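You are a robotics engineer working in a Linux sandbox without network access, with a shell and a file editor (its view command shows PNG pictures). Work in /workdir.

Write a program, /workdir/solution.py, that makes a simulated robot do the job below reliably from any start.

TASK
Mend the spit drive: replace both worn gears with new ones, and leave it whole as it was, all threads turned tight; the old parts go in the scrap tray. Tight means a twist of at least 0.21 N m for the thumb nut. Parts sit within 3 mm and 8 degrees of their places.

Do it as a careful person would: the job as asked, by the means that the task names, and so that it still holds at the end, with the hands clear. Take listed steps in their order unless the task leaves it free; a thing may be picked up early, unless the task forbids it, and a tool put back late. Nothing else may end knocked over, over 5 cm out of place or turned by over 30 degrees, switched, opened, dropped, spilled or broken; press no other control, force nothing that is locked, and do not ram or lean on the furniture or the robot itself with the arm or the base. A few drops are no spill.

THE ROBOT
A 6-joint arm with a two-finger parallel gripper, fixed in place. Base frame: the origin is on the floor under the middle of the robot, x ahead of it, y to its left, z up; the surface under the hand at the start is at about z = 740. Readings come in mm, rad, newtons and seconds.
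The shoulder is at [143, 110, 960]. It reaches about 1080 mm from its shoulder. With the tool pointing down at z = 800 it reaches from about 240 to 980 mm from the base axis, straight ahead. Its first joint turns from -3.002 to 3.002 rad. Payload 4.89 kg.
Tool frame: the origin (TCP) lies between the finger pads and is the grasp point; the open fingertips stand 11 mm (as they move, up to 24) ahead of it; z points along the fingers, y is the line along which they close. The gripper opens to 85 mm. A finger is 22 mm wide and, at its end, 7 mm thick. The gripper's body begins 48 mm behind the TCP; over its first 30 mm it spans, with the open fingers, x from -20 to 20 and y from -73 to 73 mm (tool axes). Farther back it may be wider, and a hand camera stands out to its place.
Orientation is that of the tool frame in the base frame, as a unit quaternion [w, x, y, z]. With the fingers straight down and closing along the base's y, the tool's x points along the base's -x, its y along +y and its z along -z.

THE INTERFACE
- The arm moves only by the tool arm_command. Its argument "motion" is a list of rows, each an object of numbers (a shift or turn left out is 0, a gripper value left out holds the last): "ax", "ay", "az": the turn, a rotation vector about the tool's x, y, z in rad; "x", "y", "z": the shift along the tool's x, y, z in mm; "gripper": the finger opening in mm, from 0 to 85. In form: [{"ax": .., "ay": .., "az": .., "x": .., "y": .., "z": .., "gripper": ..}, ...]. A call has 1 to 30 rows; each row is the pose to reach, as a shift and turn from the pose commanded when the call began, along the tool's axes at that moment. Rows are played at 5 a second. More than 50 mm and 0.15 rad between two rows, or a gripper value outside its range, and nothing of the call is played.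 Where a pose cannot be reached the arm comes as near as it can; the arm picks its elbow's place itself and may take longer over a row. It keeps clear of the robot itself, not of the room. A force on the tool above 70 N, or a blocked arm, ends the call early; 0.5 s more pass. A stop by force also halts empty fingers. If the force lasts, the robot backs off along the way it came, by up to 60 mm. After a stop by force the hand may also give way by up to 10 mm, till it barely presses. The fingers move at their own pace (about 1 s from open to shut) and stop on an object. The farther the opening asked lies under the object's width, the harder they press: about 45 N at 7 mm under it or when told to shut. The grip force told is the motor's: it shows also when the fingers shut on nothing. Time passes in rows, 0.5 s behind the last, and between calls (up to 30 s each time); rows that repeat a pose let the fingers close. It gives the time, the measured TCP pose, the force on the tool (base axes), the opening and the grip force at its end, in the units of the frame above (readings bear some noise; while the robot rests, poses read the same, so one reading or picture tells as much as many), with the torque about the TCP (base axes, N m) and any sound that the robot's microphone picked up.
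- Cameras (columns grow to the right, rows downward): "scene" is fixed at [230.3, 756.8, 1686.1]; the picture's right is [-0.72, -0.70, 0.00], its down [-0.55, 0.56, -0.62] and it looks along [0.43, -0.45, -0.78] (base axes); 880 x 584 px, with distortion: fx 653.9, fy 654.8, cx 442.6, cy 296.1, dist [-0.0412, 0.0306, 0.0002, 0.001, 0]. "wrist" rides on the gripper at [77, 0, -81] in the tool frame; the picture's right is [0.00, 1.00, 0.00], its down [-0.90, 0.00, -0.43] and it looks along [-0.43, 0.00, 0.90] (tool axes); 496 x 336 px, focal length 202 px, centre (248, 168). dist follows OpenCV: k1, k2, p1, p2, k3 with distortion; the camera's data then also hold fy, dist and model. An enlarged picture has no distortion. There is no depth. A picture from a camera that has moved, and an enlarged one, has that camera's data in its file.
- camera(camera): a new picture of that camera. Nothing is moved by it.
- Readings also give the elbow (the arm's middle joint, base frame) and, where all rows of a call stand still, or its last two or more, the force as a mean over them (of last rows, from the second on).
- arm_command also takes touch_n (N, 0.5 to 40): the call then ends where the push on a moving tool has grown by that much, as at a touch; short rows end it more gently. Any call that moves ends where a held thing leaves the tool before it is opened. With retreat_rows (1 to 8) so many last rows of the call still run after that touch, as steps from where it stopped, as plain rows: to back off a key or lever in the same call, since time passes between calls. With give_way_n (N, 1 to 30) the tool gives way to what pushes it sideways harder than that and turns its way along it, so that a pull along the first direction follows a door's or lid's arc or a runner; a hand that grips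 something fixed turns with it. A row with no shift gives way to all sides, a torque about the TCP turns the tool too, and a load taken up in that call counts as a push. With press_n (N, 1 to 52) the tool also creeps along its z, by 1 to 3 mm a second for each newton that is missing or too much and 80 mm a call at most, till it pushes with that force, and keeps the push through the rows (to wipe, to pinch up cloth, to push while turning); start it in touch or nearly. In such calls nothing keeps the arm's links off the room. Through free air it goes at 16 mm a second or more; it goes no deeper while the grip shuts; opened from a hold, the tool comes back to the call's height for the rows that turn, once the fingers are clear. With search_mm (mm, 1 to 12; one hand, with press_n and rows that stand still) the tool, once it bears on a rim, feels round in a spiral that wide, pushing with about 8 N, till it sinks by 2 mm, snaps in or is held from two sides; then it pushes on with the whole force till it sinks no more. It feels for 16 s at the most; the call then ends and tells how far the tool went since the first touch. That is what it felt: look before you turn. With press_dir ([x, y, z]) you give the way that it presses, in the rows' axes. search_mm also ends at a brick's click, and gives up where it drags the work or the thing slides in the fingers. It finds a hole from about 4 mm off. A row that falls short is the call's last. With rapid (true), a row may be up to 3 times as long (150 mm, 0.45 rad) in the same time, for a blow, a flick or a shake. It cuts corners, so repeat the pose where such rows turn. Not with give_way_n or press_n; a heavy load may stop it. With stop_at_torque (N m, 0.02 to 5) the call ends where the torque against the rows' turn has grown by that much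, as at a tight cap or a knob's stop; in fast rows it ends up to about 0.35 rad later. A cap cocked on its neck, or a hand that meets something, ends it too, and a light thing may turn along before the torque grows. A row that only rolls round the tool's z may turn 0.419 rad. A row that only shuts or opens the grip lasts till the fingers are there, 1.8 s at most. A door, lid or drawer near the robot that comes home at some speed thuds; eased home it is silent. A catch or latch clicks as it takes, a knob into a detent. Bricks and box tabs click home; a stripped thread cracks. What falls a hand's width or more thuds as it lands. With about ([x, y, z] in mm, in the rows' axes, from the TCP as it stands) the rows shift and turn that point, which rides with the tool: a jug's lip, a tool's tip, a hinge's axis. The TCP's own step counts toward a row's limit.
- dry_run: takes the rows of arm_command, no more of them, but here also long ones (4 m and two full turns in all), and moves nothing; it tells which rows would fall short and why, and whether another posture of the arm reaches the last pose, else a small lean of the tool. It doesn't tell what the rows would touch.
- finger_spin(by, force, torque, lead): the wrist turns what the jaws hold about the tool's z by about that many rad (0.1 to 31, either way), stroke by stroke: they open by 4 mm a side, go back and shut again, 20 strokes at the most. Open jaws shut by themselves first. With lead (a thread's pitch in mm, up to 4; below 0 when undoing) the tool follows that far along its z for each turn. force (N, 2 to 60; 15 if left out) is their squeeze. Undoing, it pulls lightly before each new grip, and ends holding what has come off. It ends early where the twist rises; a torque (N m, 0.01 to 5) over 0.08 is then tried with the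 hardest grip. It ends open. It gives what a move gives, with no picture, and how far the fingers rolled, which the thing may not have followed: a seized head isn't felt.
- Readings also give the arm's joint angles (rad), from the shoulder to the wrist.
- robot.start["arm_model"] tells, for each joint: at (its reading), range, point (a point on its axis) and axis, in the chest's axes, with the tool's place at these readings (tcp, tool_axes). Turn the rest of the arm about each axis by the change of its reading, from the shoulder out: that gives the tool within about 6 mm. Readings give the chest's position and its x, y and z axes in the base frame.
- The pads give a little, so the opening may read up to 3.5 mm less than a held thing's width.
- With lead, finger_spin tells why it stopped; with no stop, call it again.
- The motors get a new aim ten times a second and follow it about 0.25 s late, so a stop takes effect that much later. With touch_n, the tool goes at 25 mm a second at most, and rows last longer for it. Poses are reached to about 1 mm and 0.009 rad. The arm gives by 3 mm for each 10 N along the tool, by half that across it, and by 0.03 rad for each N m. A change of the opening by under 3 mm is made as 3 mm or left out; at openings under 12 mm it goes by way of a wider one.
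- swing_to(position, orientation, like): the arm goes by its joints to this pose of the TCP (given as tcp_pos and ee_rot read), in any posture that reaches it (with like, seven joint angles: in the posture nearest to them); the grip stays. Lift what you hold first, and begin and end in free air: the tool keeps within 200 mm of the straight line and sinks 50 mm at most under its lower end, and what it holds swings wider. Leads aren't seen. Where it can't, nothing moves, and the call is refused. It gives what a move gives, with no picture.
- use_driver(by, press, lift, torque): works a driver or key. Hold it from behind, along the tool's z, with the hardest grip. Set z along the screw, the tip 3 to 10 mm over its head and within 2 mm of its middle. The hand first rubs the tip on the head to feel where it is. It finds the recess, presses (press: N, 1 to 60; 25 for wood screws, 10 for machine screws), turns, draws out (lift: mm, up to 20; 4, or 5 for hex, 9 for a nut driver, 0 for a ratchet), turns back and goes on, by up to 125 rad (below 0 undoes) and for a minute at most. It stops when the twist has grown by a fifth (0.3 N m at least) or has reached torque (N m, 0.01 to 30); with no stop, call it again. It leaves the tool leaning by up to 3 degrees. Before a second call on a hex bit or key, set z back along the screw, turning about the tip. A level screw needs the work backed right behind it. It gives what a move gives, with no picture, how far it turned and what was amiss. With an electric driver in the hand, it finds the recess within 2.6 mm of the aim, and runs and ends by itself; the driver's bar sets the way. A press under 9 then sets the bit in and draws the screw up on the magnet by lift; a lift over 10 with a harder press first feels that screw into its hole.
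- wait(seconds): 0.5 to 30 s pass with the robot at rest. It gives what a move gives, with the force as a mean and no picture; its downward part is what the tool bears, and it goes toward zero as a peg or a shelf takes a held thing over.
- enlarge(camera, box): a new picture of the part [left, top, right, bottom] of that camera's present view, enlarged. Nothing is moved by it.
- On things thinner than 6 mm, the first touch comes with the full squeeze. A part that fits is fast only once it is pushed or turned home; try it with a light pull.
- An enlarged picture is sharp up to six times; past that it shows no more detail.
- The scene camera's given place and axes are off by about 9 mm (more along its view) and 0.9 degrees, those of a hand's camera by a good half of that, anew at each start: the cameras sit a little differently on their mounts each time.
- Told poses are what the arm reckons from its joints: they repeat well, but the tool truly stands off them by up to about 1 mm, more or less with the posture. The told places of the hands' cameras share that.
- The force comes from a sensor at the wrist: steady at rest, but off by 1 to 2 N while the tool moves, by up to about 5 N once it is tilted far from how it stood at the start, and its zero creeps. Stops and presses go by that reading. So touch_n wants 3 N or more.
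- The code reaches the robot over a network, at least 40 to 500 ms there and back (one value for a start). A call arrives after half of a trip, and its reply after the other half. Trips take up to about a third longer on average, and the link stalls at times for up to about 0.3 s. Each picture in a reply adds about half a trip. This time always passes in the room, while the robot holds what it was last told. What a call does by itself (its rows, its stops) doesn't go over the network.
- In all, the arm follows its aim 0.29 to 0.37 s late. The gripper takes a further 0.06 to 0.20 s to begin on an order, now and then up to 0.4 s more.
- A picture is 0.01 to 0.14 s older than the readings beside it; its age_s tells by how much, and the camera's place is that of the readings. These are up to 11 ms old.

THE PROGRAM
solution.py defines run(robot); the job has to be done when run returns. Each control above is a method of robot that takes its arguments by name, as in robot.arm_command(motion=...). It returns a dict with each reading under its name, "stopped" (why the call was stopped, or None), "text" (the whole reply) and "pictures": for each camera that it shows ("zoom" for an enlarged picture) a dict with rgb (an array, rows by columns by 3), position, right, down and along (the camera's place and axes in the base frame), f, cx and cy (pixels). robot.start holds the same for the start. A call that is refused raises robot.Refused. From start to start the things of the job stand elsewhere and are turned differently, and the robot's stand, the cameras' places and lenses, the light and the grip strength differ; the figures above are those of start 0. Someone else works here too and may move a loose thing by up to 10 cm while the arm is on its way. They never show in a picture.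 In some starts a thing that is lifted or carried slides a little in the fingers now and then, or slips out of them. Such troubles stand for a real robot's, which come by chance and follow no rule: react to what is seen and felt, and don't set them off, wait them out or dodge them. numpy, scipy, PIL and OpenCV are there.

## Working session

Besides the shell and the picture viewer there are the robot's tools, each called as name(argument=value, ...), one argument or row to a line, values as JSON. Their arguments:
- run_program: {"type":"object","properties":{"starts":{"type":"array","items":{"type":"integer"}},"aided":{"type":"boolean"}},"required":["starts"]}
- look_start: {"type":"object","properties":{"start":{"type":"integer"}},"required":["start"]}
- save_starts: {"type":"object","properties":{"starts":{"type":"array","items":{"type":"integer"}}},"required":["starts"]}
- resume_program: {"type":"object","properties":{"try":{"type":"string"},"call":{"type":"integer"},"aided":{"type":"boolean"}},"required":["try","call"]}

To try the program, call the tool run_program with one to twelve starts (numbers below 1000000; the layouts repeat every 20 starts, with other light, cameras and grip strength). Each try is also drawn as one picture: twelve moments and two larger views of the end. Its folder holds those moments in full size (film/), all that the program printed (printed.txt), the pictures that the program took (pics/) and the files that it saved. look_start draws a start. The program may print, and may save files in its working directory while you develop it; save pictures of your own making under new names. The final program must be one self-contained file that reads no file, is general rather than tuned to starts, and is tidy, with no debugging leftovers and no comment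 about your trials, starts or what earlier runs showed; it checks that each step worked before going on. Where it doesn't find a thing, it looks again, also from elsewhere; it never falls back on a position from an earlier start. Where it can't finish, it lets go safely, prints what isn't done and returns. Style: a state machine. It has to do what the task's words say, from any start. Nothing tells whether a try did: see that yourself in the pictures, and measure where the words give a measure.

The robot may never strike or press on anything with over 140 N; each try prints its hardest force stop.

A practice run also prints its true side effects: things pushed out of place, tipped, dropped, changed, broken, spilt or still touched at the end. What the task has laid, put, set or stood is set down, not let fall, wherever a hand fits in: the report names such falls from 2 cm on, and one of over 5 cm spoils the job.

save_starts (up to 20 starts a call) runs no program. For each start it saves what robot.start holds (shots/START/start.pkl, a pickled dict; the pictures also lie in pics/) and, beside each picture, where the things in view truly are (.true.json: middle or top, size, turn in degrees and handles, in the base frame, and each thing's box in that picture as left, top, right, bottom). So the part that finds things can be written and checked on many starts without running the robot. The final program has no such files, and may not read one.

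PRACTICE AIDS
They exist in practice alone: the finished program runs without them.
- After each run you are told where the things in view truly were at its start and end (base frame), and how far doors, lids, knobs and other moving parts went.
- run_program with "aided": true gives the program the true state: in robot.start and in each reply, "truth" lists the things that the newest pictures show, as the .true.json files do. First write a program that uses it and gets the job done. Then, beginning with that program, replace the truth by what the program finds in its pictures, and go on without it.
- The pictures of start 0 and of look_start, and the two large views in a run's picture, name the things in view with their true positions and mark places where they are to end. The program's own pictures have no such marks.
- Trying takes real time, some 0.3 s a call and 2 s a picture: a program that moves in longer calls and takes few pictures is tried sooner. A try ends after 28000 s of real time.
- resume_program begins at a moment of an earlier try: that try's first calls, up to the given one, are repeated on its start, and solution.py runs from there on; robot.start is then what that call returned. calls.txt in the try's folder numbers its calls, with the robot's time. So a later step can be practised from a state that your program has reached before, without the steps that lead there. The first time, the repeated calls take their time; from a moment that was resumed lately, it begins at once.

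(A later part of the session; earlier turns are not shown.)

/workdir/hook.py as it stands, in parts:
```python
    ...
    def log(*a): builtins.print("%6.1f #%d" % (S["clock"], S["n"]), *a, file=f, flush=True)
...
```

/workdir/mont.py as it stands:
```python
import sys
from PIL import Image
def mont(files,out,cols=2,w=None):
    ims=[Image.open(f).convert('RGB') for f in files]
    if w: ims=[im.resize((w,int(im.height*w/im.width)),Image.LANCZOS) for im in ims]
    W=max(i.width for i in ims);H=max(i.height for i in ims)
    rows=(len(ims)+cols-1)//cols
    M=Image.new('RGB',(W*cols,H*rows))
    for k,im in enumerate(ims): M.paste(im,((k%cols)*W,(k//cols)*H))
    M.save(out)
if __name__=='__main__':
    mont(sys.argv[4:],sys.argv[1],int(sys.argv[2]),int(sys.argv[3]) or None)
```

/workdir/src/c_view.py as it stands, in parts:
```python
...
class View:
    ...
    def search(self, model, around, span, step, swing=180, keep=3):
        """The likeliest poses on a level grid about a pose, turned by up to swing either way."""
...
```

run_program(
  starts=[16,17,18,19,1,9,10,11],
  aided=true,
)

```text
start 16: the program ran to its end; ended at 342 s after 177 calls; force stops 0; side effects: none; picture: runs/019_start16/film.png
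truly, at the start (base frame, mm): spit gear middle [635.0, 355.0, 770.0], turned -90.0 degrees; spit gear middle [635.0, 271.0, 770.0], turned -90.0 degrees; spit gear middle [635.0, 187.0, 770.0], turned -90.0 degrees; idler gear middle [483.0, 352.0, 752.0], turned 5.0 degrees; idler gear middle [642.0, 561.0, 752.0], turned 82.0 degrees; crank gear middle [634.0, 145.0, 773.0], turned -75.0 degrees; drive cover middle [635.0, 250.0, 787.0], turned -90.0 degrees; thumb nut middle [635.0, 404.0, 785.0], turned -90.0 degrees; thumb nut middle [635.0, 96.0, 785.0], turned -90.0 degrees; hand crank middle [611.0, 139.0, 814.0], turned -75.0 degrees; scrap tray top [600.0, -55.0, 744.0], turned -90.0 degrees; scrap tray middle [600.0, -55.0, 755.0], turned -90.0 degrees
truly, at the end (base frame, mm): 
342 The spit drive is mended.

start 17: the program ran to its end; ended at 345 s after 177 calls; force stops 0; side effects: none; picture: runs/019_start17/film.png
truly, at the start (base frame, mm): spit gear middle [685.0, 355.0, 770.0], turned -90.0 degrees; spit gear middle [685.0, 271.0, 770.0], turned -90.0 degrees; spit gear middle [685.0, 187.0, 770.0], turned -90.0 degrees; idler gear middle [519.0, 562.0, 752.0], turned -39.0 degrees; idler gear middle [801.0, 321.0, 752.0], turned 36.0 degrees; crank gear middle [684.0, 145.0, 773.0], turned -75.0 degrees; drive cover middle [685.0, 250.0, 787.0], turned -90.0 degrees; thumb nut middle [685.0, 404.0, 785.0], turned -90.0 degrees; thumb nut middle [685.0, 96.0, 785.0], turned -90.0 degrees; hand crank middle [661.0, 139.0, 814.0], turned -75.0 degrees; scrap tray top [650.0, -55.0, 744.0], turned -90.0 degrees
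truly, at the end (base frame, mm): 
345 The spit drive is mended.

start 18: the program ran to its end; ended at 933 s after 221 calls; force stops 0; side effects: none; picture: runs/019_start18/film.png
truly, at the start (base frame, mm): spit gear middle [635.0, 355.0, 770.0], turned -90.0 degrees; spit gear middle [635.0, 271.0, 770.0], turned -90.0 degrees; spit gear middle [635.0, 187.0, 770.0], turned -90.0 degrees; idler gear middle [696.0, 439.0, 752.0], turned 81.0 degrees; idler gear middle [368.0, 361.0, 752.0], turned -86.0 degrees; crank gear middle [634.0, 145.0, 773.0], turned -75.0 degrees; drive cover middle [635.0, 250.0, 787.0], turned -90.0 degrees; thumb nut middle [635.0, 404.0, 785.0], turned -90.0 degrees; thumb nut middle [635.0, 96.0, 785.0], turned -90.0 degrees; hand crank middle [611.0, 139.0, 814.0], turned -75.0 degrees; scrap tray top [600.0, -55.0, 744.0], turned -90.0 degrees; scrap tray middle [600.0, -55.0, 755.0], turned -90.0 degrees; leaflet middle [863.0, 232.0, 873.0], turned -90.0 degrees
truly, at the end (base frame, mm): 
167 Setback while trying to find the new gears and the tray: they do not all show in the pictures
338 Setback while trying to find the new gears and the tray: they do not all show in the pictures
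508 Setback while trying to find the new gears and the tray: they do not all show in the pictures
933 The spit drive is mended.

start 19: the program ran to its end; ended at 355 s after 177 calls; force stops 0; side effects: none; picture: runs/019_start19/film.png
truly, at the start (base frame, mm): spit gear middle [735.0, 405.0, 770.0], turned -90.0 degrees; spit gear middle [735.0, 321.0, 770.0], turned -90.0 degrees; spit gear middle [735.0, 237.0, 770.0], turned -90.0 degrees; idler gear middle [750.0, 553.0, 752.0], turned -10.0 degrees; idler gear middle [602.0, 339.0, 752.0], turned -156.0 degrees; crank gear middle [734.0, 195.0, 773.0], turned -75.0 degrees; drive cover middle [735.0, 300.0, 787.0], turned -90.0 degrees; thumb nut middle [735.0, 454.0, 785.0], turned -90.0 degrees; thumb nut middle [735.0, 146.0, 785.0], turned -90.0 degrees; hand crank middle [711.0, 189.0, 814.0], turned -75.0 degrees; scrap tray top [700.0, -5.0, 744.0], turned -90.0 degrees
truly, at the end (base frame, mm): spit gear middle [735.0, 405.0, 770.0], turned -90.0 degrees; spit gear middle [735.0, 321.0, 770.0], turned -90.0 degrees; spit gear middle [735.0, 237.0, 770.0], turned -90.0 degrees; idler gear middle [650.0, 322.0, 754.0], turned -173.0 degrees; idler gear middle [575.0, 282.0, 752.0], turned -88.0 degrees; crank gear middle [735.0, 195.0, 773.0], turned -78.0 degrees; drive cover middle [735.0, 300.0, 787.0], turned -90.0 degrees; thumb nut middle [705.0, 455.0, 785.0], turned 5.0 degrees; thumb nut middle [678.0, 513.0, 748.0], turned -169.0 degrees; hand crank middle [548.0, 162.0, 751.0], turned 42.0 degrees; scrap tray top [700.0, -5.0, 744.0], turned -90.0 degrees; scrap tray middle [700.0, -5.0, 755.0], turned -90.0 degrees
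355 The spit drive is mended.

start 1: the program ran to its end; ended at 359 s after 187 calls; force stops 0; side effects: none; picture: runs/019_start1/film.png
truly, at the start (base frame, mm): spit gear middle [735.0, 355.0, 770.0], turned -90.0 degrees; spit gear middle [735.0, 271.0, 770.0], turned -90.0 degrees; spit gear middle [735.0, 187.0, 770.0], turned -90.0 degrees; idler gear middle [578.0, 437.0, 752.0], turned 6.0 degrees; idler gear middle [876.0, 427.0, 752.0], turned -129.0 degrees; crank gear middle [734.0, 145.0, 773.0], turned -75.0 degrees; drive cover middle [735.0, 250.0, 787.0], turned -90.0 degrees; thumb nut middle [735.0, 404.0, 785.0], turned -90.0 degrees; thumb nut middle [735.0, 96.0, 785.0], turned -90.0 degrees; hand crank middle [711.0, 139.0, 814.0], turned -75.0 degrees; scrap tray top [700.0, -55.0, 744.0], turned -90.0 degrees; scrap tray middle [700.0, -55.0, 755.0], turned -90.0 degrees; leaflet middle [926.0, 131.0, 873.0], turned -97.0 degrees
truly, at the end (base frame, mm): 
359 The spit drive is mended.

start 9: the program ran to its end; ended at 358 s after 177 calls; force stops 0; side effects: none; picture: runs/019_start9/film.png
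truly, at the start (base frame, mm): spit gear middle [685.0, 455.0, 770.0], turned -90.0 degrees; spit gear middle [685.0, 371.0, 770.0], turned -90.0 degrees; spit gear middle [685.0, 287.0, 770.0], turned -90.0 degrees; idler gear middle [606.0, 564.0, 752.0], turned -27.0 degrees; idler gear middle [432.0, 356.0, 752.0], turned 3.0 degrees; crank gear middle [684.0, 245.0, 773.0], turned -75.0 degrees; drive cover middle [685.0, 350.0, 787.0], turned -90.0 degrees; thumb nut middle [685.0, 504.0, 785.0], turned -90.0 degrees; thumb nut middle [685.0, 196.0, 785.0], turned -90.0 degrees; hand crank middle [661.0, 239.0, 814.0], turned -75.0 degrees; scrap tray top [650.0, 45.0, 744.0], turned -90.0 degrees; scrap tray middle [650.0, 45.0, 755.0], turned -90.0 degrees
truly, at the end (base frame, mm): spit gear middle [685.0, 455.0, 770.0], turned -90.0 degrees; spit gear middle [685.0, 371.0, 770.0], turned -90.0 degrees; spit gear middle [685.0, 287.0, 770.0], turned -90.0 degrees; idler gear middle [660.0, 304.0, 789.0], turned -20.0 degrees; idler gear middle [530.0, 371.0, 752.0], turned 4.0 degrees; crank gear middle [685.0, 245.0, 773.0], turned -76.0 degrees; drive cover middle [685.0, 350.0, 787.0], turned -90.0 degrees; thumb nut middle [632.0, 575.0, 748.0], turned 19.0 degrees; thumb nut middle [603.0, 553.0, 754.0], turned 33.0 degrees; hand crank middle [589.0, 314.0, 751.0], turned 120.0 degrees; scrap tray top [650.0, 45.0, 744.0], turned -90.0 degrees; scrap tray middle [650.0, 45.0, 755.0], turned -90.0 degrees
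357 The spit drive is mended.

start 10: the program ran to its end; ended at 336 s after 177 calls; force stops 0; side effects: none; picture: runs/019_start10/film.png
truly, at the start (base frame, mm): spit gear middle [685.0, 455.0, 770.0], turned -90.0 degrees; spit gear middle [685.0, 371.0, 770.0], turned -90.0 degrees; spit gear middle [685.0, 287.0, 770.0], turned -90.0 degrees; idler gear middle [554.0, 465.0, 752.0], turned 109.0 degrees; idler gear middle [613.0, 607.0, 752.0], turned 157.0 degrees; crank gear middle [684.0, 245.0, 773.0], turned -75.0 degrees; drive cover middle [685.0, 350.0, 787.0], turned -90.0 degrees; thumb nut middle [685.0, 504.0, 785.0], turned -90.0 degrees; thumb nut middle [685.0, 196.0, 785.0], turned -90.0 degrees; hand crank middle [661.0, 239.0, 814.0], turned -75.0 degrees; scrap tray top [650.0, 45.0, 744.0], turned -90.0 degrees; scrap tray middle [650.0, 45.0, 755.0], turned -90.0 degrees
truly, at the end (base frame, mm): spit gear middle [685.0, 455.0, 770.0], turned -90.0 degrees; spit gear middle [685.0, 371.0, 770.0], turned -90.0 degrees; spit gear middle [685.0, 287.0, 770.0], turned -90.0 degrees; idler gear middle [805.0, 390.0, 754.0], turned -120.0 degrees; idler gear middle [501.0, 390.0, 754.0], turned 70.0 degrees; crank gear middle [685.0, 245.0, 773.0], turned -78.0 degrees; drive cover middle [685.0, 350.0, 787.0], turned -90.0 degrees; thumb nut middle [685.0, 504.0, 792.0], turned -1.0 degrees; thumb nut middle [632.0, 213.0, 754.0], turned -39.0 degrees; hand crank middle [596.0, 183.0, 751.0], turned 165.0 degrees; scrap tray top [650.0, 45.0, 744.0], turned -90.0 degrees; scrap tray middle [650.0, 45.0, 755.0], turned -90.0 degrees
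336 The spit drive is mended.

start 11: the program ran to its end; ended at 334 s after 181 calls; force stops 0; side effects: none; picture: runs/019_start11/film.png
truly, at the start (base frame, mm): spit gear middle [635.0, 405.0, 770.0], turned -90.0 degrees; spit gear middle [635.0, 321.0, 770.0], turned -90.0 degrees; spit gear middle [635.0, 237.0, 770.0], turned -90.0 degrees; idler gear middle [506.0, 199.0, 752.0], turned 72.0 degrees; idler gear middle [623.0, 579.0, 752.0], turned -57.0 degrees; crank gear middle [634.0, 195.0, 773.0], turned -75.0 degrees; drive cover middle [635.0, 300.0, 787.0], turned -90.0 degrees; thumb nut middle [635.0, 454.0, 785.0], turned -90.0 degrees; thumb nut middle [635.0, 146.0, 785.0], turned -90.0 degrees; hand crank middle [611.0, 189.0, 814.0], turned -75.0 degrees; scrap tray top [589.0, 66.0, 744.0], turned 155.0 degrees; scrap tray middle [589.0, 66.0, 755.0], turned 155.0 degrees
truly, at the end (base frame, mm): spit gear middle [635.0, 405.0, 770.0], turned -90.0 degrees; spit gear middle [635.0, 321.0, 770.0], turned -90.0 degrees; spit gear middle [635.0, 237.0, 770.0], turned -90.0 degrees; idler gear middle [652.0, 350.0, 789.0], turned 28.0 degrees; idler gear middle [472.0, 367.0, 752.0], turned -38.0 degrees; crank gear middle [635.0, 195.0, 773.0], turned -78.0 degrees; drive cover middle [635.0, 300.0, 787.0], turned -90.0 degrees; thumb nut middle [545.0, 386.0, 748.0], turned 74.0 degrees; thumb nut middle [531.0, 301.0, 748.0], turned -76.0 degrees; hand crank middle [462.0, 169.0, 751.0], turned 140.0 degrees; scrap tray top [589.0, 66.0, 744.0], turned 155.0 degrees; scrap tray middle [589.0, 66.0, 755.0], turned 155.0 degrees
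334 The spit drive is mended.
```

```bash
cd /workdir; grep -h -E "DRY" runs/019_start16/log.txt | cut -c1-600; grep -h DRYMAP runs/019_start1/log.txt;  grep -E "DROP| X " runs/019_start*/log.txt | sed 's/runs.019_start//; s/.log.txt//' | sort -k4,4 -s | cut -c1-190; grep -E "ON_TABLE" runs/019_start18/log.txt | cut -c1-200 | head -14
```

```text
  33.5 #17 DRY {'stopped': None, 'text': "would fall short: row 1 (row 1: the arm would meet the robot's body; short by 76.0 mm and 0.0 rad; another posture of the arm reaches the last pose)", 'would fall short': "row 1 (row 1: the arm would meet the robot's body; short by 76.0 mm and 0.0 rad; another posture of the arm reaches the last pose)", 'pictures': {}}
  33.5 #23 DRY {'stopped': None, 'text': 'every row is in reach', 'every row is in reach': '', 'pictures': {}}
  33.5 #23 DRYMAP 0 [(200, True), (250, True), (300, False), (350, False), (400, False), (450, False), (500, False)]
  33.5 #30 DRYMAP -16 [(200, True), (250, False), (300, False), (350, False), (400, False), (450, False), (500, False)]
  33.5 #37 DRYMAP -35 [(200, False), (250, False), (300, False), (350, False), (400, False), (450, False), (500, False)]
  33.5 #44 DRYMAP 30 [(200, True), (250, True), (300, True), (350, True), (400, False), (450, False), (500, False)]
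  33.5 #51 DRYMAP 60 [(200, True), (250, True), (300, True), (350, True), (400, True), (450, True), (500, False)]
  32.8 #23 DRYMAP 0 [(200, True), (250, True), (300, False), (350, False), (400, False), (450, False), (500, False)]
  32.8 #30 DRYMAP -16 [(200, True), (250, False), (300, False), (350, False), (400, False), (450, False), (500, False)]
  32.8 #37 DRYMAP -35 [(200, False), (250, False), (300, False), (350, False), (400, False), (450, False), (500, False)]
  32.8 #44 DRYMAP 30 [(200, True), (250, True), (300, True), (350, True), (400, False), (450, False), (500, False)]
  32.8 #51 DRYMAP 60 [(200, True), (250, True), (300, True), (350, True), (400, True), (450, True), (500, False)]
1:  81.4 #63 DROP crank from [104.7 -70.8  86.6] y14.4 t2.2 to [  41.7 -102.3   23.5] y90.0 t0.4 yaw -114.0 tilt 16 [728.0, 797.0] C [633.0, 208.0, 762.0]
1: 124.7 #89 DROP gear0 from [ 29.2 -48.7  73.9] y35.7 t0.4 to [-12.2 -91.3  13.2] y90.0 t0.4 yaw 168.0 tilt 0 [740.0, 764.0] C [644.0, 262.0, 752.0]
1: 149.8 #105 DROP gear1 from [ -90.2 -137.9   81.2] y2.8 t59.6 to [ -88.2 -152.3   13.2] y90.0 t0.4 yaw 5.0 tilt 0 [740.0, 764.0] C [583.0, 338.0, 752.0]
1: 247.9 #143 DROP nut0 from [-154.5  -29.9   77. ] y0.1 t0.0 to [-155.5  -29.9   85.2] y90.0 t0.4 yaw 0.0 tilt 0 [817.0, 833.0] C [705.0, 405.0, 825.0]
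1: 350.4 #182 DROP nut1 from [ -49.4 -146.3   64.5] y-129.1 t59.7 to [153.6  -0.2  46.4] y90.0 t0.4 yaw -90.0 tilt 0 [777.0, 793.0] C [735.0, 96.0, 785.0]
10:  78.4 #63 DROP crank from [104.9  -0.4  78.5] y14.4 t1.7 to [168.2 -90.2  13.8] y89.8 t1.3 yaw 165.0 tilt 90 [736.0, 765.0] C [596.0, 183.0, 751.0]
10: 100.4 #79 DROP gear0 from [-0.2 12.3 74. ] y18.9 t1.3 to [-38.  119.5  11.1] y89.8 t1.3 yaw -120.0 tilt 131 [727.0, 781.0] C [805.0, 390.0, 754.0]
10: 125.5 #95 DROP gear1 from [ -35.  -138.4   59. ] y3.5 t58.7 to [ -39.1 -184.4   17.9] y89.8 t1.3 yaw 70.0 tilt 131 [727.0, 781.0] C [501.0, 390.0, 754.0]
10: 223.3 #133 DROP nut0 from [-154.3    0.9   77. ] y0.3 t0.0 to [-152.7    0.8   51.3] y89.8 t1.3 yaw -1.0 tilt 0 [784.0, 800.0] C [685.0, 504.0, 792.0]
10: 327.5 #172 DROP nut1 from [ -32.3 -146.5   82.8] y-128.3 t58.5 to [138.3 -54.1  15.8] y89.8 t1.3 yaw -39.0 tilt 90 [734.0, 773.0] C [632.0, 213.0, 754.0]
11:  79.6 #63 DROP crank from [105.1 -30.4  82.7] y14.5 t2.3 to [ 131.6 -172.2   12.4] y90.0 t0.6 yaw 140.0 tilt 90 [736.0, 765.0] C [462.0, 169.0, 751.0]
11: 106.6 #83 DROP gear0 from [-49.6  18.1  73.8] y-10.2 t0.6 to [-49.4  18.   49.3] y90.0 t0.6 yaw 28.0 tilt 0 [777.0, 801.0] C [652.0, 350.0, 789.0]
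11: 130.3 #99 DROP gear1 from [ -52.4 -137.9   75.8] y1.4 t59.4 to [ -65.4 -160.3   14. ] y90.0 t0.6 yaw -36.0 tilt 0 [740.0, 764.0] C [474.0, 366.0, 752.0]
11: 226.7 #137 DROP nut0 from [-153.6  -29.2   77.1] y0.0 t0.0 to [-85.5 -89.4   9.4] y90.0 t0.6 yaw 74.0 tilt 0 [740.0, 756.0] C [545.0, 386.0, 748.0]
11: 326.5 #176 DROP nut1 from [ -67.3 -146.3   82. ] y-130.3 t59.2 to [  -0.5 -103.3    9.2] y90.0 t0.6 yaw -76.0 tilt 180 [740.0, 756.0] C [531.0, 301.0, 748.0]
16:  81.3 #63 DROP crank from [105.2  -0.1  84.6] y14.6 t2.0 to [  58.  -155.9   13.6] y90.1 t0.9 yaw 2.0 tilt 90 [736.0, 765.0] C [479.0, 192.0, 751.0]
16: 104.2 #79 DROP gear0 from [-76.6  13.5  73.9] y4.7 t0.9 to [-77.3  15.4  49.4] y90.1 t0.9 yaw 8.0 tilt 0 [777.0, 801.0] C [650.0, 327.0, 789.0]
16: 129.1 #95 DROP gear1 from [   4.6 -138.    89.9] y-4.2 t59.1 to [  -4. -163.   15.] y90.1 t0.9 yaw -155.0 tilt 0 [740.0, 764.0] C [472.0, 254.0, 752.0]
16: 229.1 #133 DROP nut0 from [-153.7  -28.9   77.2] y-0.0 t0.0 to [-141.1 -145.4   11.2] y90.1 t0.9 yaw 26.0 tilt 0 [740.0, 756.0] C [490.0, 391.0, 748.0]
16: 334.1 #172 DROP nut1 from [ -70.2 -146.4   58. ] y-129.6 t58.5 to [ -70.9 -153.4   63. ] y90.1 t0.9 yaw -102.0 tilt 60 [779.0, 821.0] C [481.0, 321.0, 800.0]
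17:  81.1 #63 DROP crank from [105.1  -0.3  83.1] y14.6 t1.6 to [150.4 -54.2  30.1] y90.0 t1.1 yaw 47.0 tilt 176 [739.0, 796.0] C [631.0, 100.0, 768.0]
17: 103.5 #79 DROP gear0 from [-42.3 -35.6  73.9] y6.2 t1.0 to [-43.6 -35.8  50.7] y90.0 t1.1 yaw 29.0 tilt 0 [777.0, 801.0] C [649.0, 294.0, 789.0]
17: 128.6 #95 DROP gear1 from [  48.4 -138.2   80. ] y-4.5 t58.9 to [  46.5 -150.5   15.9] y90.0 t1.1 yaw -26.0 tilt 0 [740.0, 764.0] C [535.0, 204.0, 752.0]
17: 229.8 #133 DROP nut0 from [-153.8  -69.4   77.1] y-0.4 t0.1 to [-153.6  -69.2   87.2] y90.0 t1.1 yaw -1.0 tilt 0 [817.0, 833.0] C [615.0, 404.0, 825.0]
17: 335.7 #172 DROP nut1 from [ -49.8 -146.7   87.9] y-128.8 t58.5 to [154.4   0.1  46.1] y90.0 t1.1 yaw -90.0 tilt 0 [777.0, 793.0] C [685.0, 96.0, 785.0]
18: 671.6 #115 DROP crank from [104.5 -24.2  70.2] y15.2 t2.3 to [ 124.2 -196.3   13.5] y90.2 t1.2 yaw -79.0 tilt 147 [710.0, 793.0] C [439.0, 126.0, 751.0]
18: 698.0 #131 DROP gear0 from [56.9  9.5 73.9] y-23.7 t1.2 to [48.1 21.3 56.2] y90.2 t1.2 yaw 78.0 tilt 28 [773.0, 821.0] C [656.0, 202.0, 797.0]
18: 816.1 #177 DROP nut0 from [-153.4    1.3   77.1] y0.0 t0.0 to [-267.4   43.6    9.6] y90.2 t1.2 yaw -180.0 tilt 180 [740.0, 756.0] C [680.0, 517.0, 748.0]
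18: 923.2 #216 DROP nut1 from [  -0.3 -146.6   86.1] y-129.1 t58.0 to [154.    0.3  43.7] y90.2 t1.2 yaw -90.0 tilt 0 [777.0, 793.0] C [635.0, 96.0, 785.0]
19:  86.8 #63 DROP crank from [105.5 -30.9  85.8] y14.5 t2.4 to [ 137.7 -187.3   10.7] y90.2 t0.5 yaw 42.0 tilt 90 [736.0, 765.0] C [548.0, 162.0, 751.0]
19: 109.8 #79 DROP gear0 from [ -4.  -57.8  73.8] y-6.0 t0.5 to [  17.6 -160.6   12.5] y90.2 t0.5 yaw -88.0 tilt 0 [740.0, 764.0] C [575.0, 282.0, 752.0]
19: 137.0 #95 DROP gear1 from [   2.4 -137.9   83.6] y-4.9 t60.0 to [-22.6 -85.7  14.7] y90.2 t0.5 yaw -173.0 tilt 131 [727.0, 781.0] C [650.0, 322.0, 754.0]
19: 239.0 #133 DROP nut0 from [-153.9  -29.9   77. ] y-0.1 t0.0 to [-155.5  -31.    46.6] y90.2 t0.5 yaw 5.0 tilt 0 [777.0, 793.0] C [705.0, 455.0, 785.0]
19: 345.9 #172 DROP nut1 from [ -73.4 -146.4   88.9] y-129.4 t59.4 to [-213.7  -58.3   10.1] y90.2 t0.5 yaw -169.0 tilt 0 [740.0, 756.0] C [678.0, 513.0, 748.0]
9:  87.7 #63 DROP crank from [104.7 -70.6  85.8] y14.4 t2.1 to [ 36.4 -96.1  12.9] y90.0 t0.5 yaw 120.0 tilt 90 [736.0, 765.0] C [589.0, 314.0, 751.0]
9: 113.2 #79 DROP gear0 from [ 46.1 -24.4  73.8] y3.5 t0.3 to [ 46.2 -24.9  50.5] y90.0 t0.5 yaw -20.0 tilt 0 [777.0, 801.0] C [660.0, 304.0, 789.0]
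9: 139.6 #95 DROP gear1 from [ -18.  -137.9   79.1] y1.8 t59.6 to [ -20.6 -155.1   14. ] y90.0 t0.5 yaw 4.0 tilt 0 [740.0, 764.0] C [530.0, 371.0, 752.0]
9: 242.2 #133 DROP nut0 from [-154.   -15.3   77.1] y0.0 t0.0 to [-214.6  -68.1    8.5] y90.0 t0.5 yaw 10.0 tilt 180 [740.0, 756.0] C [617.0, 565.0, 748.0]
9: 348.2 #172 DROP nut1 from [ -95.1 -146.4   84.6] y-129.4 t59.7 to [-202.6  -82.1   14.6] y90.0 t0.5 yaw 33.0 tilt 90 [734.0, 773.0] C [603.0, 553.0, 754.0]
18: 714.6 #141 X the held part slipped out
  34.4 #16 ON_TABLE 3 0.5 -> ['[-110.2 -267.7    5.9] y4.8 t0.1'] cpu 5.5
  34.4 #16 ON_TABLE 5 0.55 -> ['[305.7 -34.4  -2. ] y-0.6 t0.0'] cpu 14.5
  66.6 #19 ON_TABLE 3 0.5 -> ['[-110.2 -267.7    5.9] y4.8 t0.1'] cpu 7.9
  66.6 #19 ON_TABLE 5 0.55 -> ['[305.7 -34.4  -2. ] y-0.6 t0.0'] cpu 18.6
  97.0 #22 ON_TABLE 3 0.5 -> ['[-110.2 -267.7    5.9] y4.8 t0.1'] cpu 10.1
  97.0 #22 ON_TABLE 5 0.55 -> ['[305.7 -34.4  -2. ] y-0.6 t0.0'] cpu 25.7
 132.9 #25 ON_TABLE 3 0.5 -> ['[-110.2 -267.7    5.9] y4.8 t0.1'] cpu 14.6
 132.9 #25 ON_TABLE 5 0.55 -> ['[307.8 -38.1  -2. ] y0.2 t0.0'] cpu 32.9
 167.3 #28 ON_TABLE 3 0.5 -> ['[-110.2 -267.7    5.9] y4.8 t0.1'] cpu 16.3
 167.3 #28 ON_TABLE 5 0.55 -> ['[307.8 -38.1  -2. ] y0.2 t0.0'] cpu 39.9
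 200.3 #30 ON_TABLE 3 0.5 -> ['[-110.2 -267.7    5.9] y4.8 t0.1'] cpu 16.2
 200.3 #30 ON_TABLE 5 0.55 -> ['[307.8 -38.1  -2. ] y0.2 t0.0'] cpu 30.3
 233.1 #33 ON_TABLE 3 0.5 -> ['[-110.  -267.2    5.8] y3.9 t0.1'] cpu 15.1
 233.1 #33 ON_TABLE 5 0.55 -> ['[307.8 -38.1  -2. ] y0.2 t0.0'] cpu 37.1
```

```bash
cd /workdir; ls runs/019_start18/pics | grep png | tr '\n' ' '; echo; ls runs/019_start16/pics | grep png | tr '\n' ' '; grep -E "ON_TABLE 3|LEAFLET" runs/019_start18/log.txt | cut -c1-200 | tail -4; python3 mont.py m.png 3 660 runs/019_start18/pics/{001_scene,004_wrist,006_wrist}.png $(ls runs/019_start18/pics/*wrist.png | sed -n 4,6p) && echo ok
```

```text
000_scene.png 000_wrist.png 001_scene.png 004_wrist.png 006_wrist.png 007_scene.png 009_zoom.png 013_zoom.png 015_zoom.png 022_wrist.png 023_scene.png 026_wrist.png 027_scene.png 030_wrist.png 031_scene.png 034_wrist.png 035_scene.png 041_wrist.png 042_scene.png 045_wrist.png 046_scene.png 049_wrist.png 050_scene.png 053_wrist.png 054_scene.png 060_wrist.png 061_scene.png 064_wrist.png 065_scene.png 068_wrist.png 069_scene.png 072_wrist.png 073_scene.png 079_wrist.png 080_scene.png 083_wrist.png 084_scene.png 122_zoom.png 124_wrist.png 126_zoom.png 135_wrist.png 136_scene.png 138_zoom.png 140_zoom.png 142_zoom.png 151_wrist.png 152_scene.png 154_zoom.png 156_zoom.png 158_zoom.png 166_zoom.png 199_wrist.png 200_scene.png 202_zoom.png 204_zoom.png 206_zoom.png 240_wrist.png 241_scene.png 243_zoom.png 245_zoom.png 
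000_scene.png 000_wrist.png 001_scene.png 004_wrist.png 006_wrist.png 007_scene.png 009_zoom.png 013_zoom.png 015_zoom.png 059_zoom.png 070_wrist.png 071_scene.png 073_zoom.png 076_zoom.png 078_zoom.png 090_wrist.png 091_scene.png 093_zoom.png 095_zoom.png 098_zoom.png 109_wrist.png 110_scene.png 112_zoom.png 114_zoom.png 117_zoom.png 156_wrist.png 157_scene.png 159_zoom.png 161_zoom.png 163_zoom.png 201_wrist.png 202_scene.png 204_zoom.png 206_zoom.png  541.0 #58 ON_TABLE 3 0.5 -> ['[-110.  -267.2    5.8] y3.9 t0.1'] cpu 35.9
 573.9 #61 ON_TABLE 3 0.5 -> ['[-110.  -267.2    5.8] y3.9 t0.1'] cpu 39.8
 608.2 #64 ON_TABLE 3 0.5 -> ['[-110.  -267.2    5.8] y3.9 t0.1', '[-187.7   61.2    0.5] y-7.8 t0.2'] cpu 45.2
 652.3 #103 ON_TABLE 3 0.5 [104.6  -0.8   2.4] y-18.8 t14.8 170 -> [] cpu 1.4
ok
```

View /workdir/m.png

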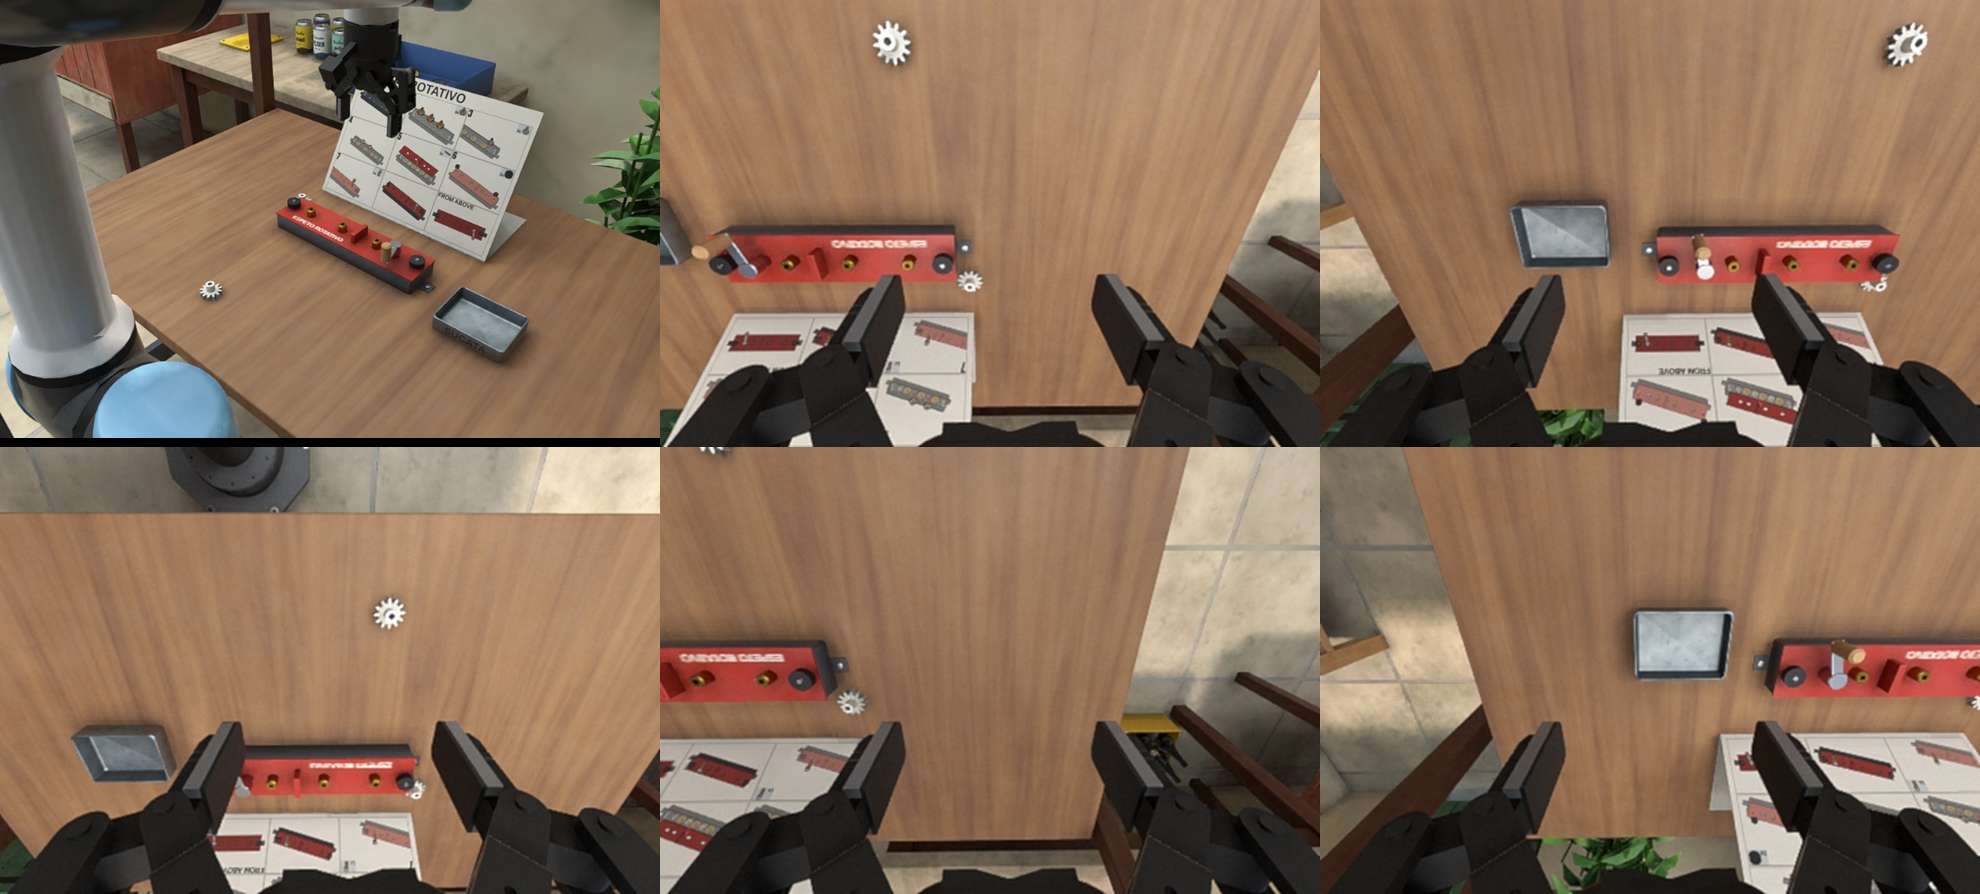

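```bash
cd /workdir; cat > drops.py <<'E'
import glob,re,os,json
def drops(run='019'):
    out=[]
    for d in sorted(glob.glob('/workdir/runs/%s_start*'%run)):
        pics=sorted(p[:-4] for p in glob.glob(d+'/pics/*.png'))
        L=[l for l in open(d+'/log.txt') if ' DROP ' in l]
        sc=[i for i,p in enumerate(pics) if p.endswith('scene') and i+2<len(pics) and pics[i-1].endswith('wrist') and pics[i+1].endswith('zoom') and pics[i+2].endswith('zoom')]
        sc=sc[-len(L):]
        for l,i in zip(L,sc):
            C=json.loads(l.split(' C ')[1]); tilt=int(re.search(r'tilt (\d+)',l).group(1))
            out.append(dict(dir=d,start=int(d.split('start')[1]),tag=l.split(' DROP ')[1].split()[0],C=C,tilt=tilt,pics=pics[i-1:i+3]))
    return out
if __name__=='__main__':
    import sys
    from mont import mont
    D=[d for d in drops() if d['tag'].startswith(sys.argv[1])]
    print([(d['start'],d['tag'],d['tilt']) for d in D])
    mont([d['pics'][int(k)]+'.png' for d in D for k in sys.argv[2]],'m.png',int(sys.argv[3]),int(sys.argv[4]))
E
python3 drops.py nut 2 4 496
```

```text
[(1, 'nut0', 0), (1, 'nut1', 0), (10, 'nut0', 0), (10, 'nut1', 90), (11, 'nut0', 0), (11, 'nut1', 180), (16, 'nut0', 0), (16, 'nut1', 60), (17, 'nut0', 0), (17, 'nut1', 0), (18, 'nut0', 180), (18, 'nut1', 0), (19, 'nut0', 0), (19, 'nut1', 0), (9, 'nut0', 180), (9, 'nut1', 90)]
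```

View /workdir/m.png

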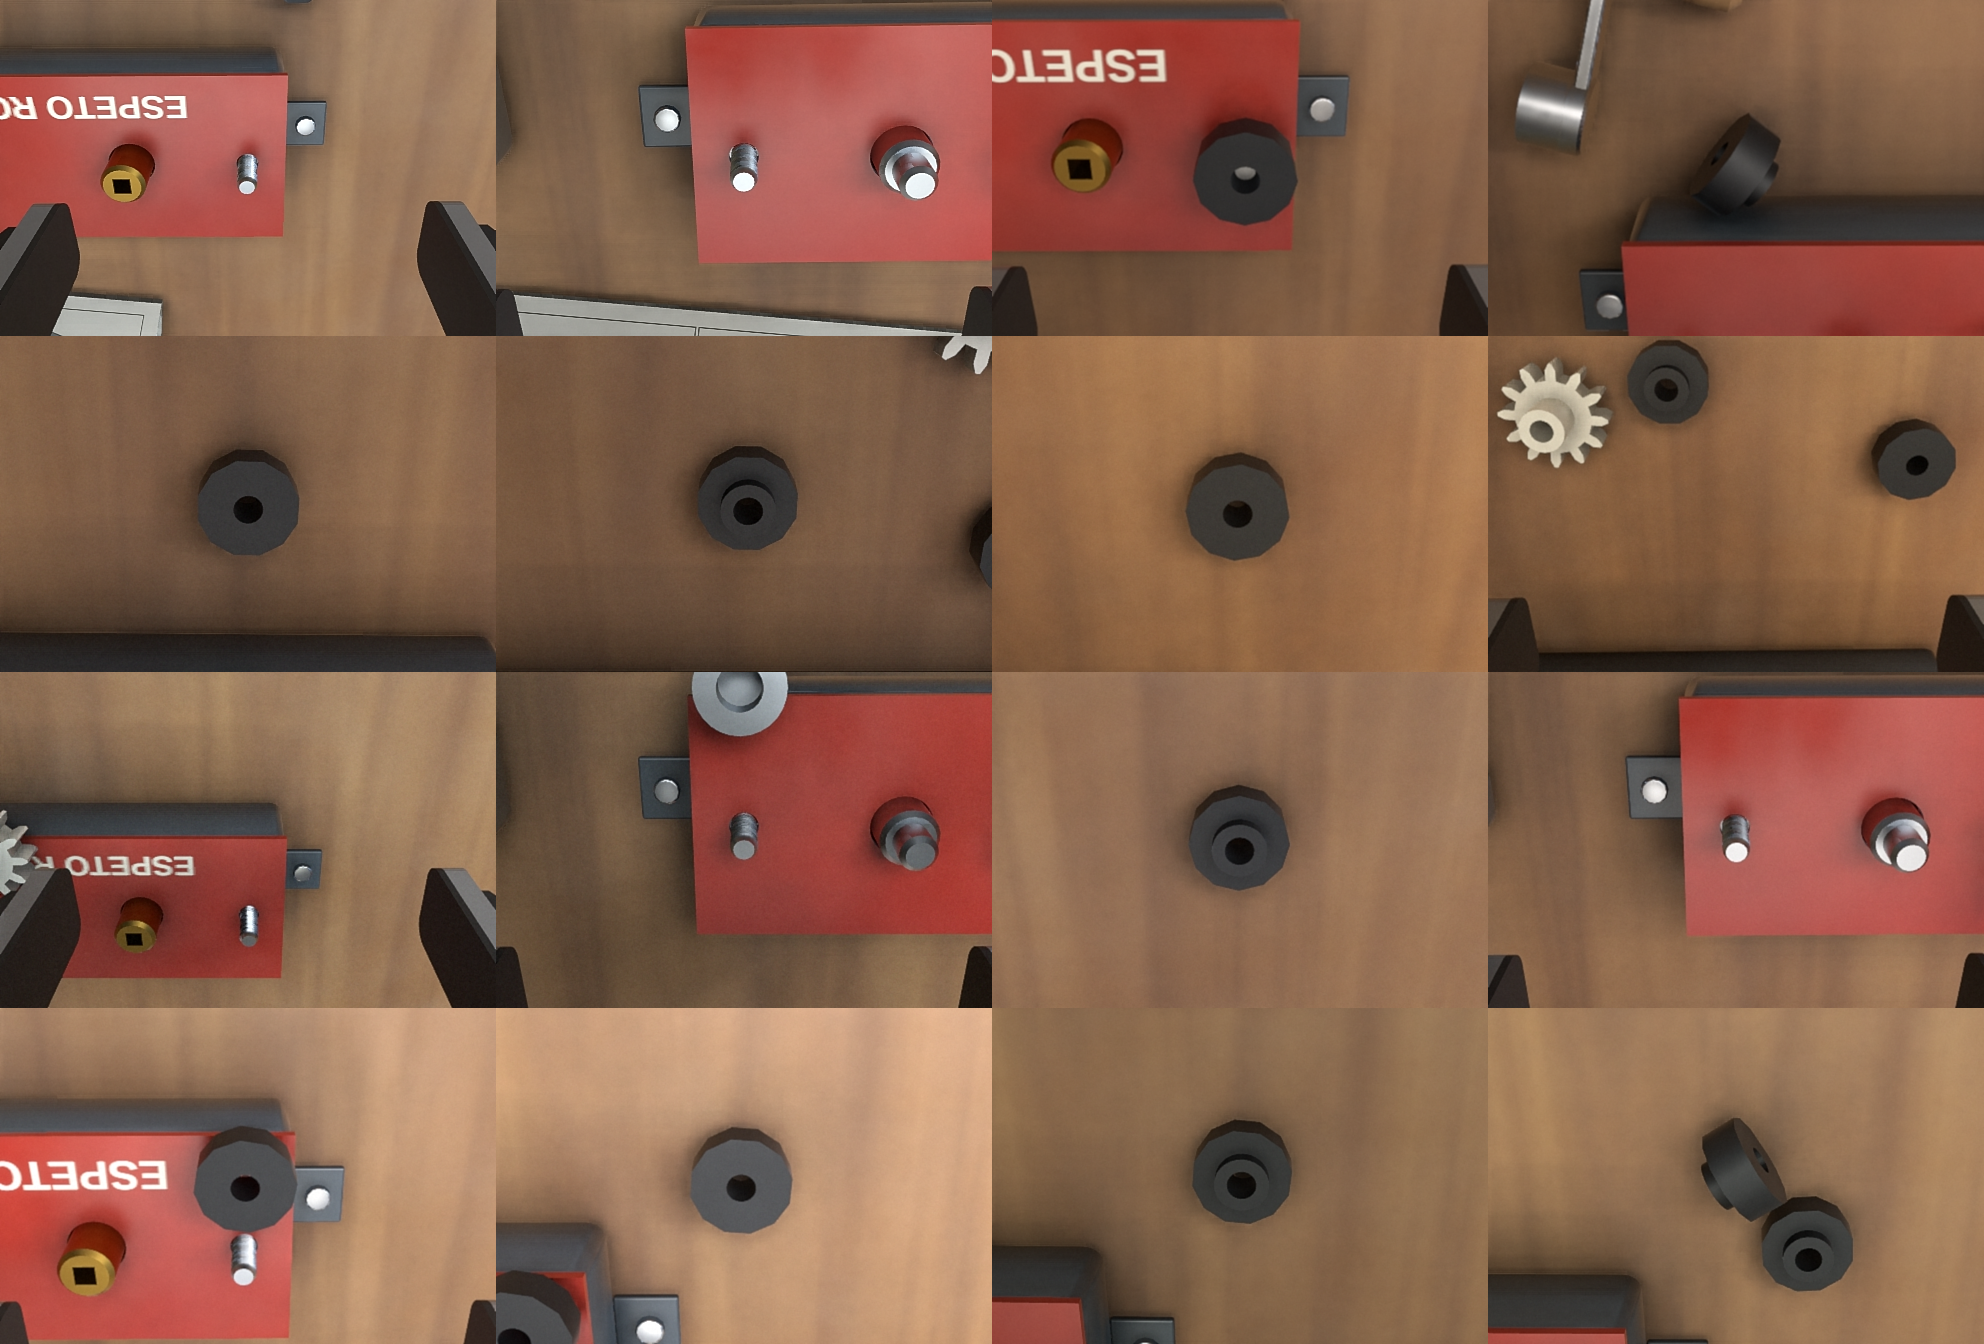

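```bash
cd /workdir; python3 drops.py crank 23 4 496; cp m.png m2.png; python3 drops.py gear 2 4 496
```

```text
[(1, 'crank', 16), (10, 'crank', 90), (11, 'crank', 90), (16, 'crank', 90), (17, 'crank', 176), (18, 'crank', 147), (19, 'crank', 90), (9, 'crank', 90)]
[(1, 'gear0', 0), (1, 'gear1', 0), (10, 'gear0', 131), (10, 'gear1', 131), (11, 'gear0', 0), (11, 'gear1', 0), (16, 'gear0', 0), (16, 'gear1', 0), (17, 'gear0', 0), (17, 'gear1', 0), (18, 'gear0', 28), (19, 'gear0', 0), (19, 'gear1', 131), (9, 'gear0', 0), (9, 'gear1', 0)]
```

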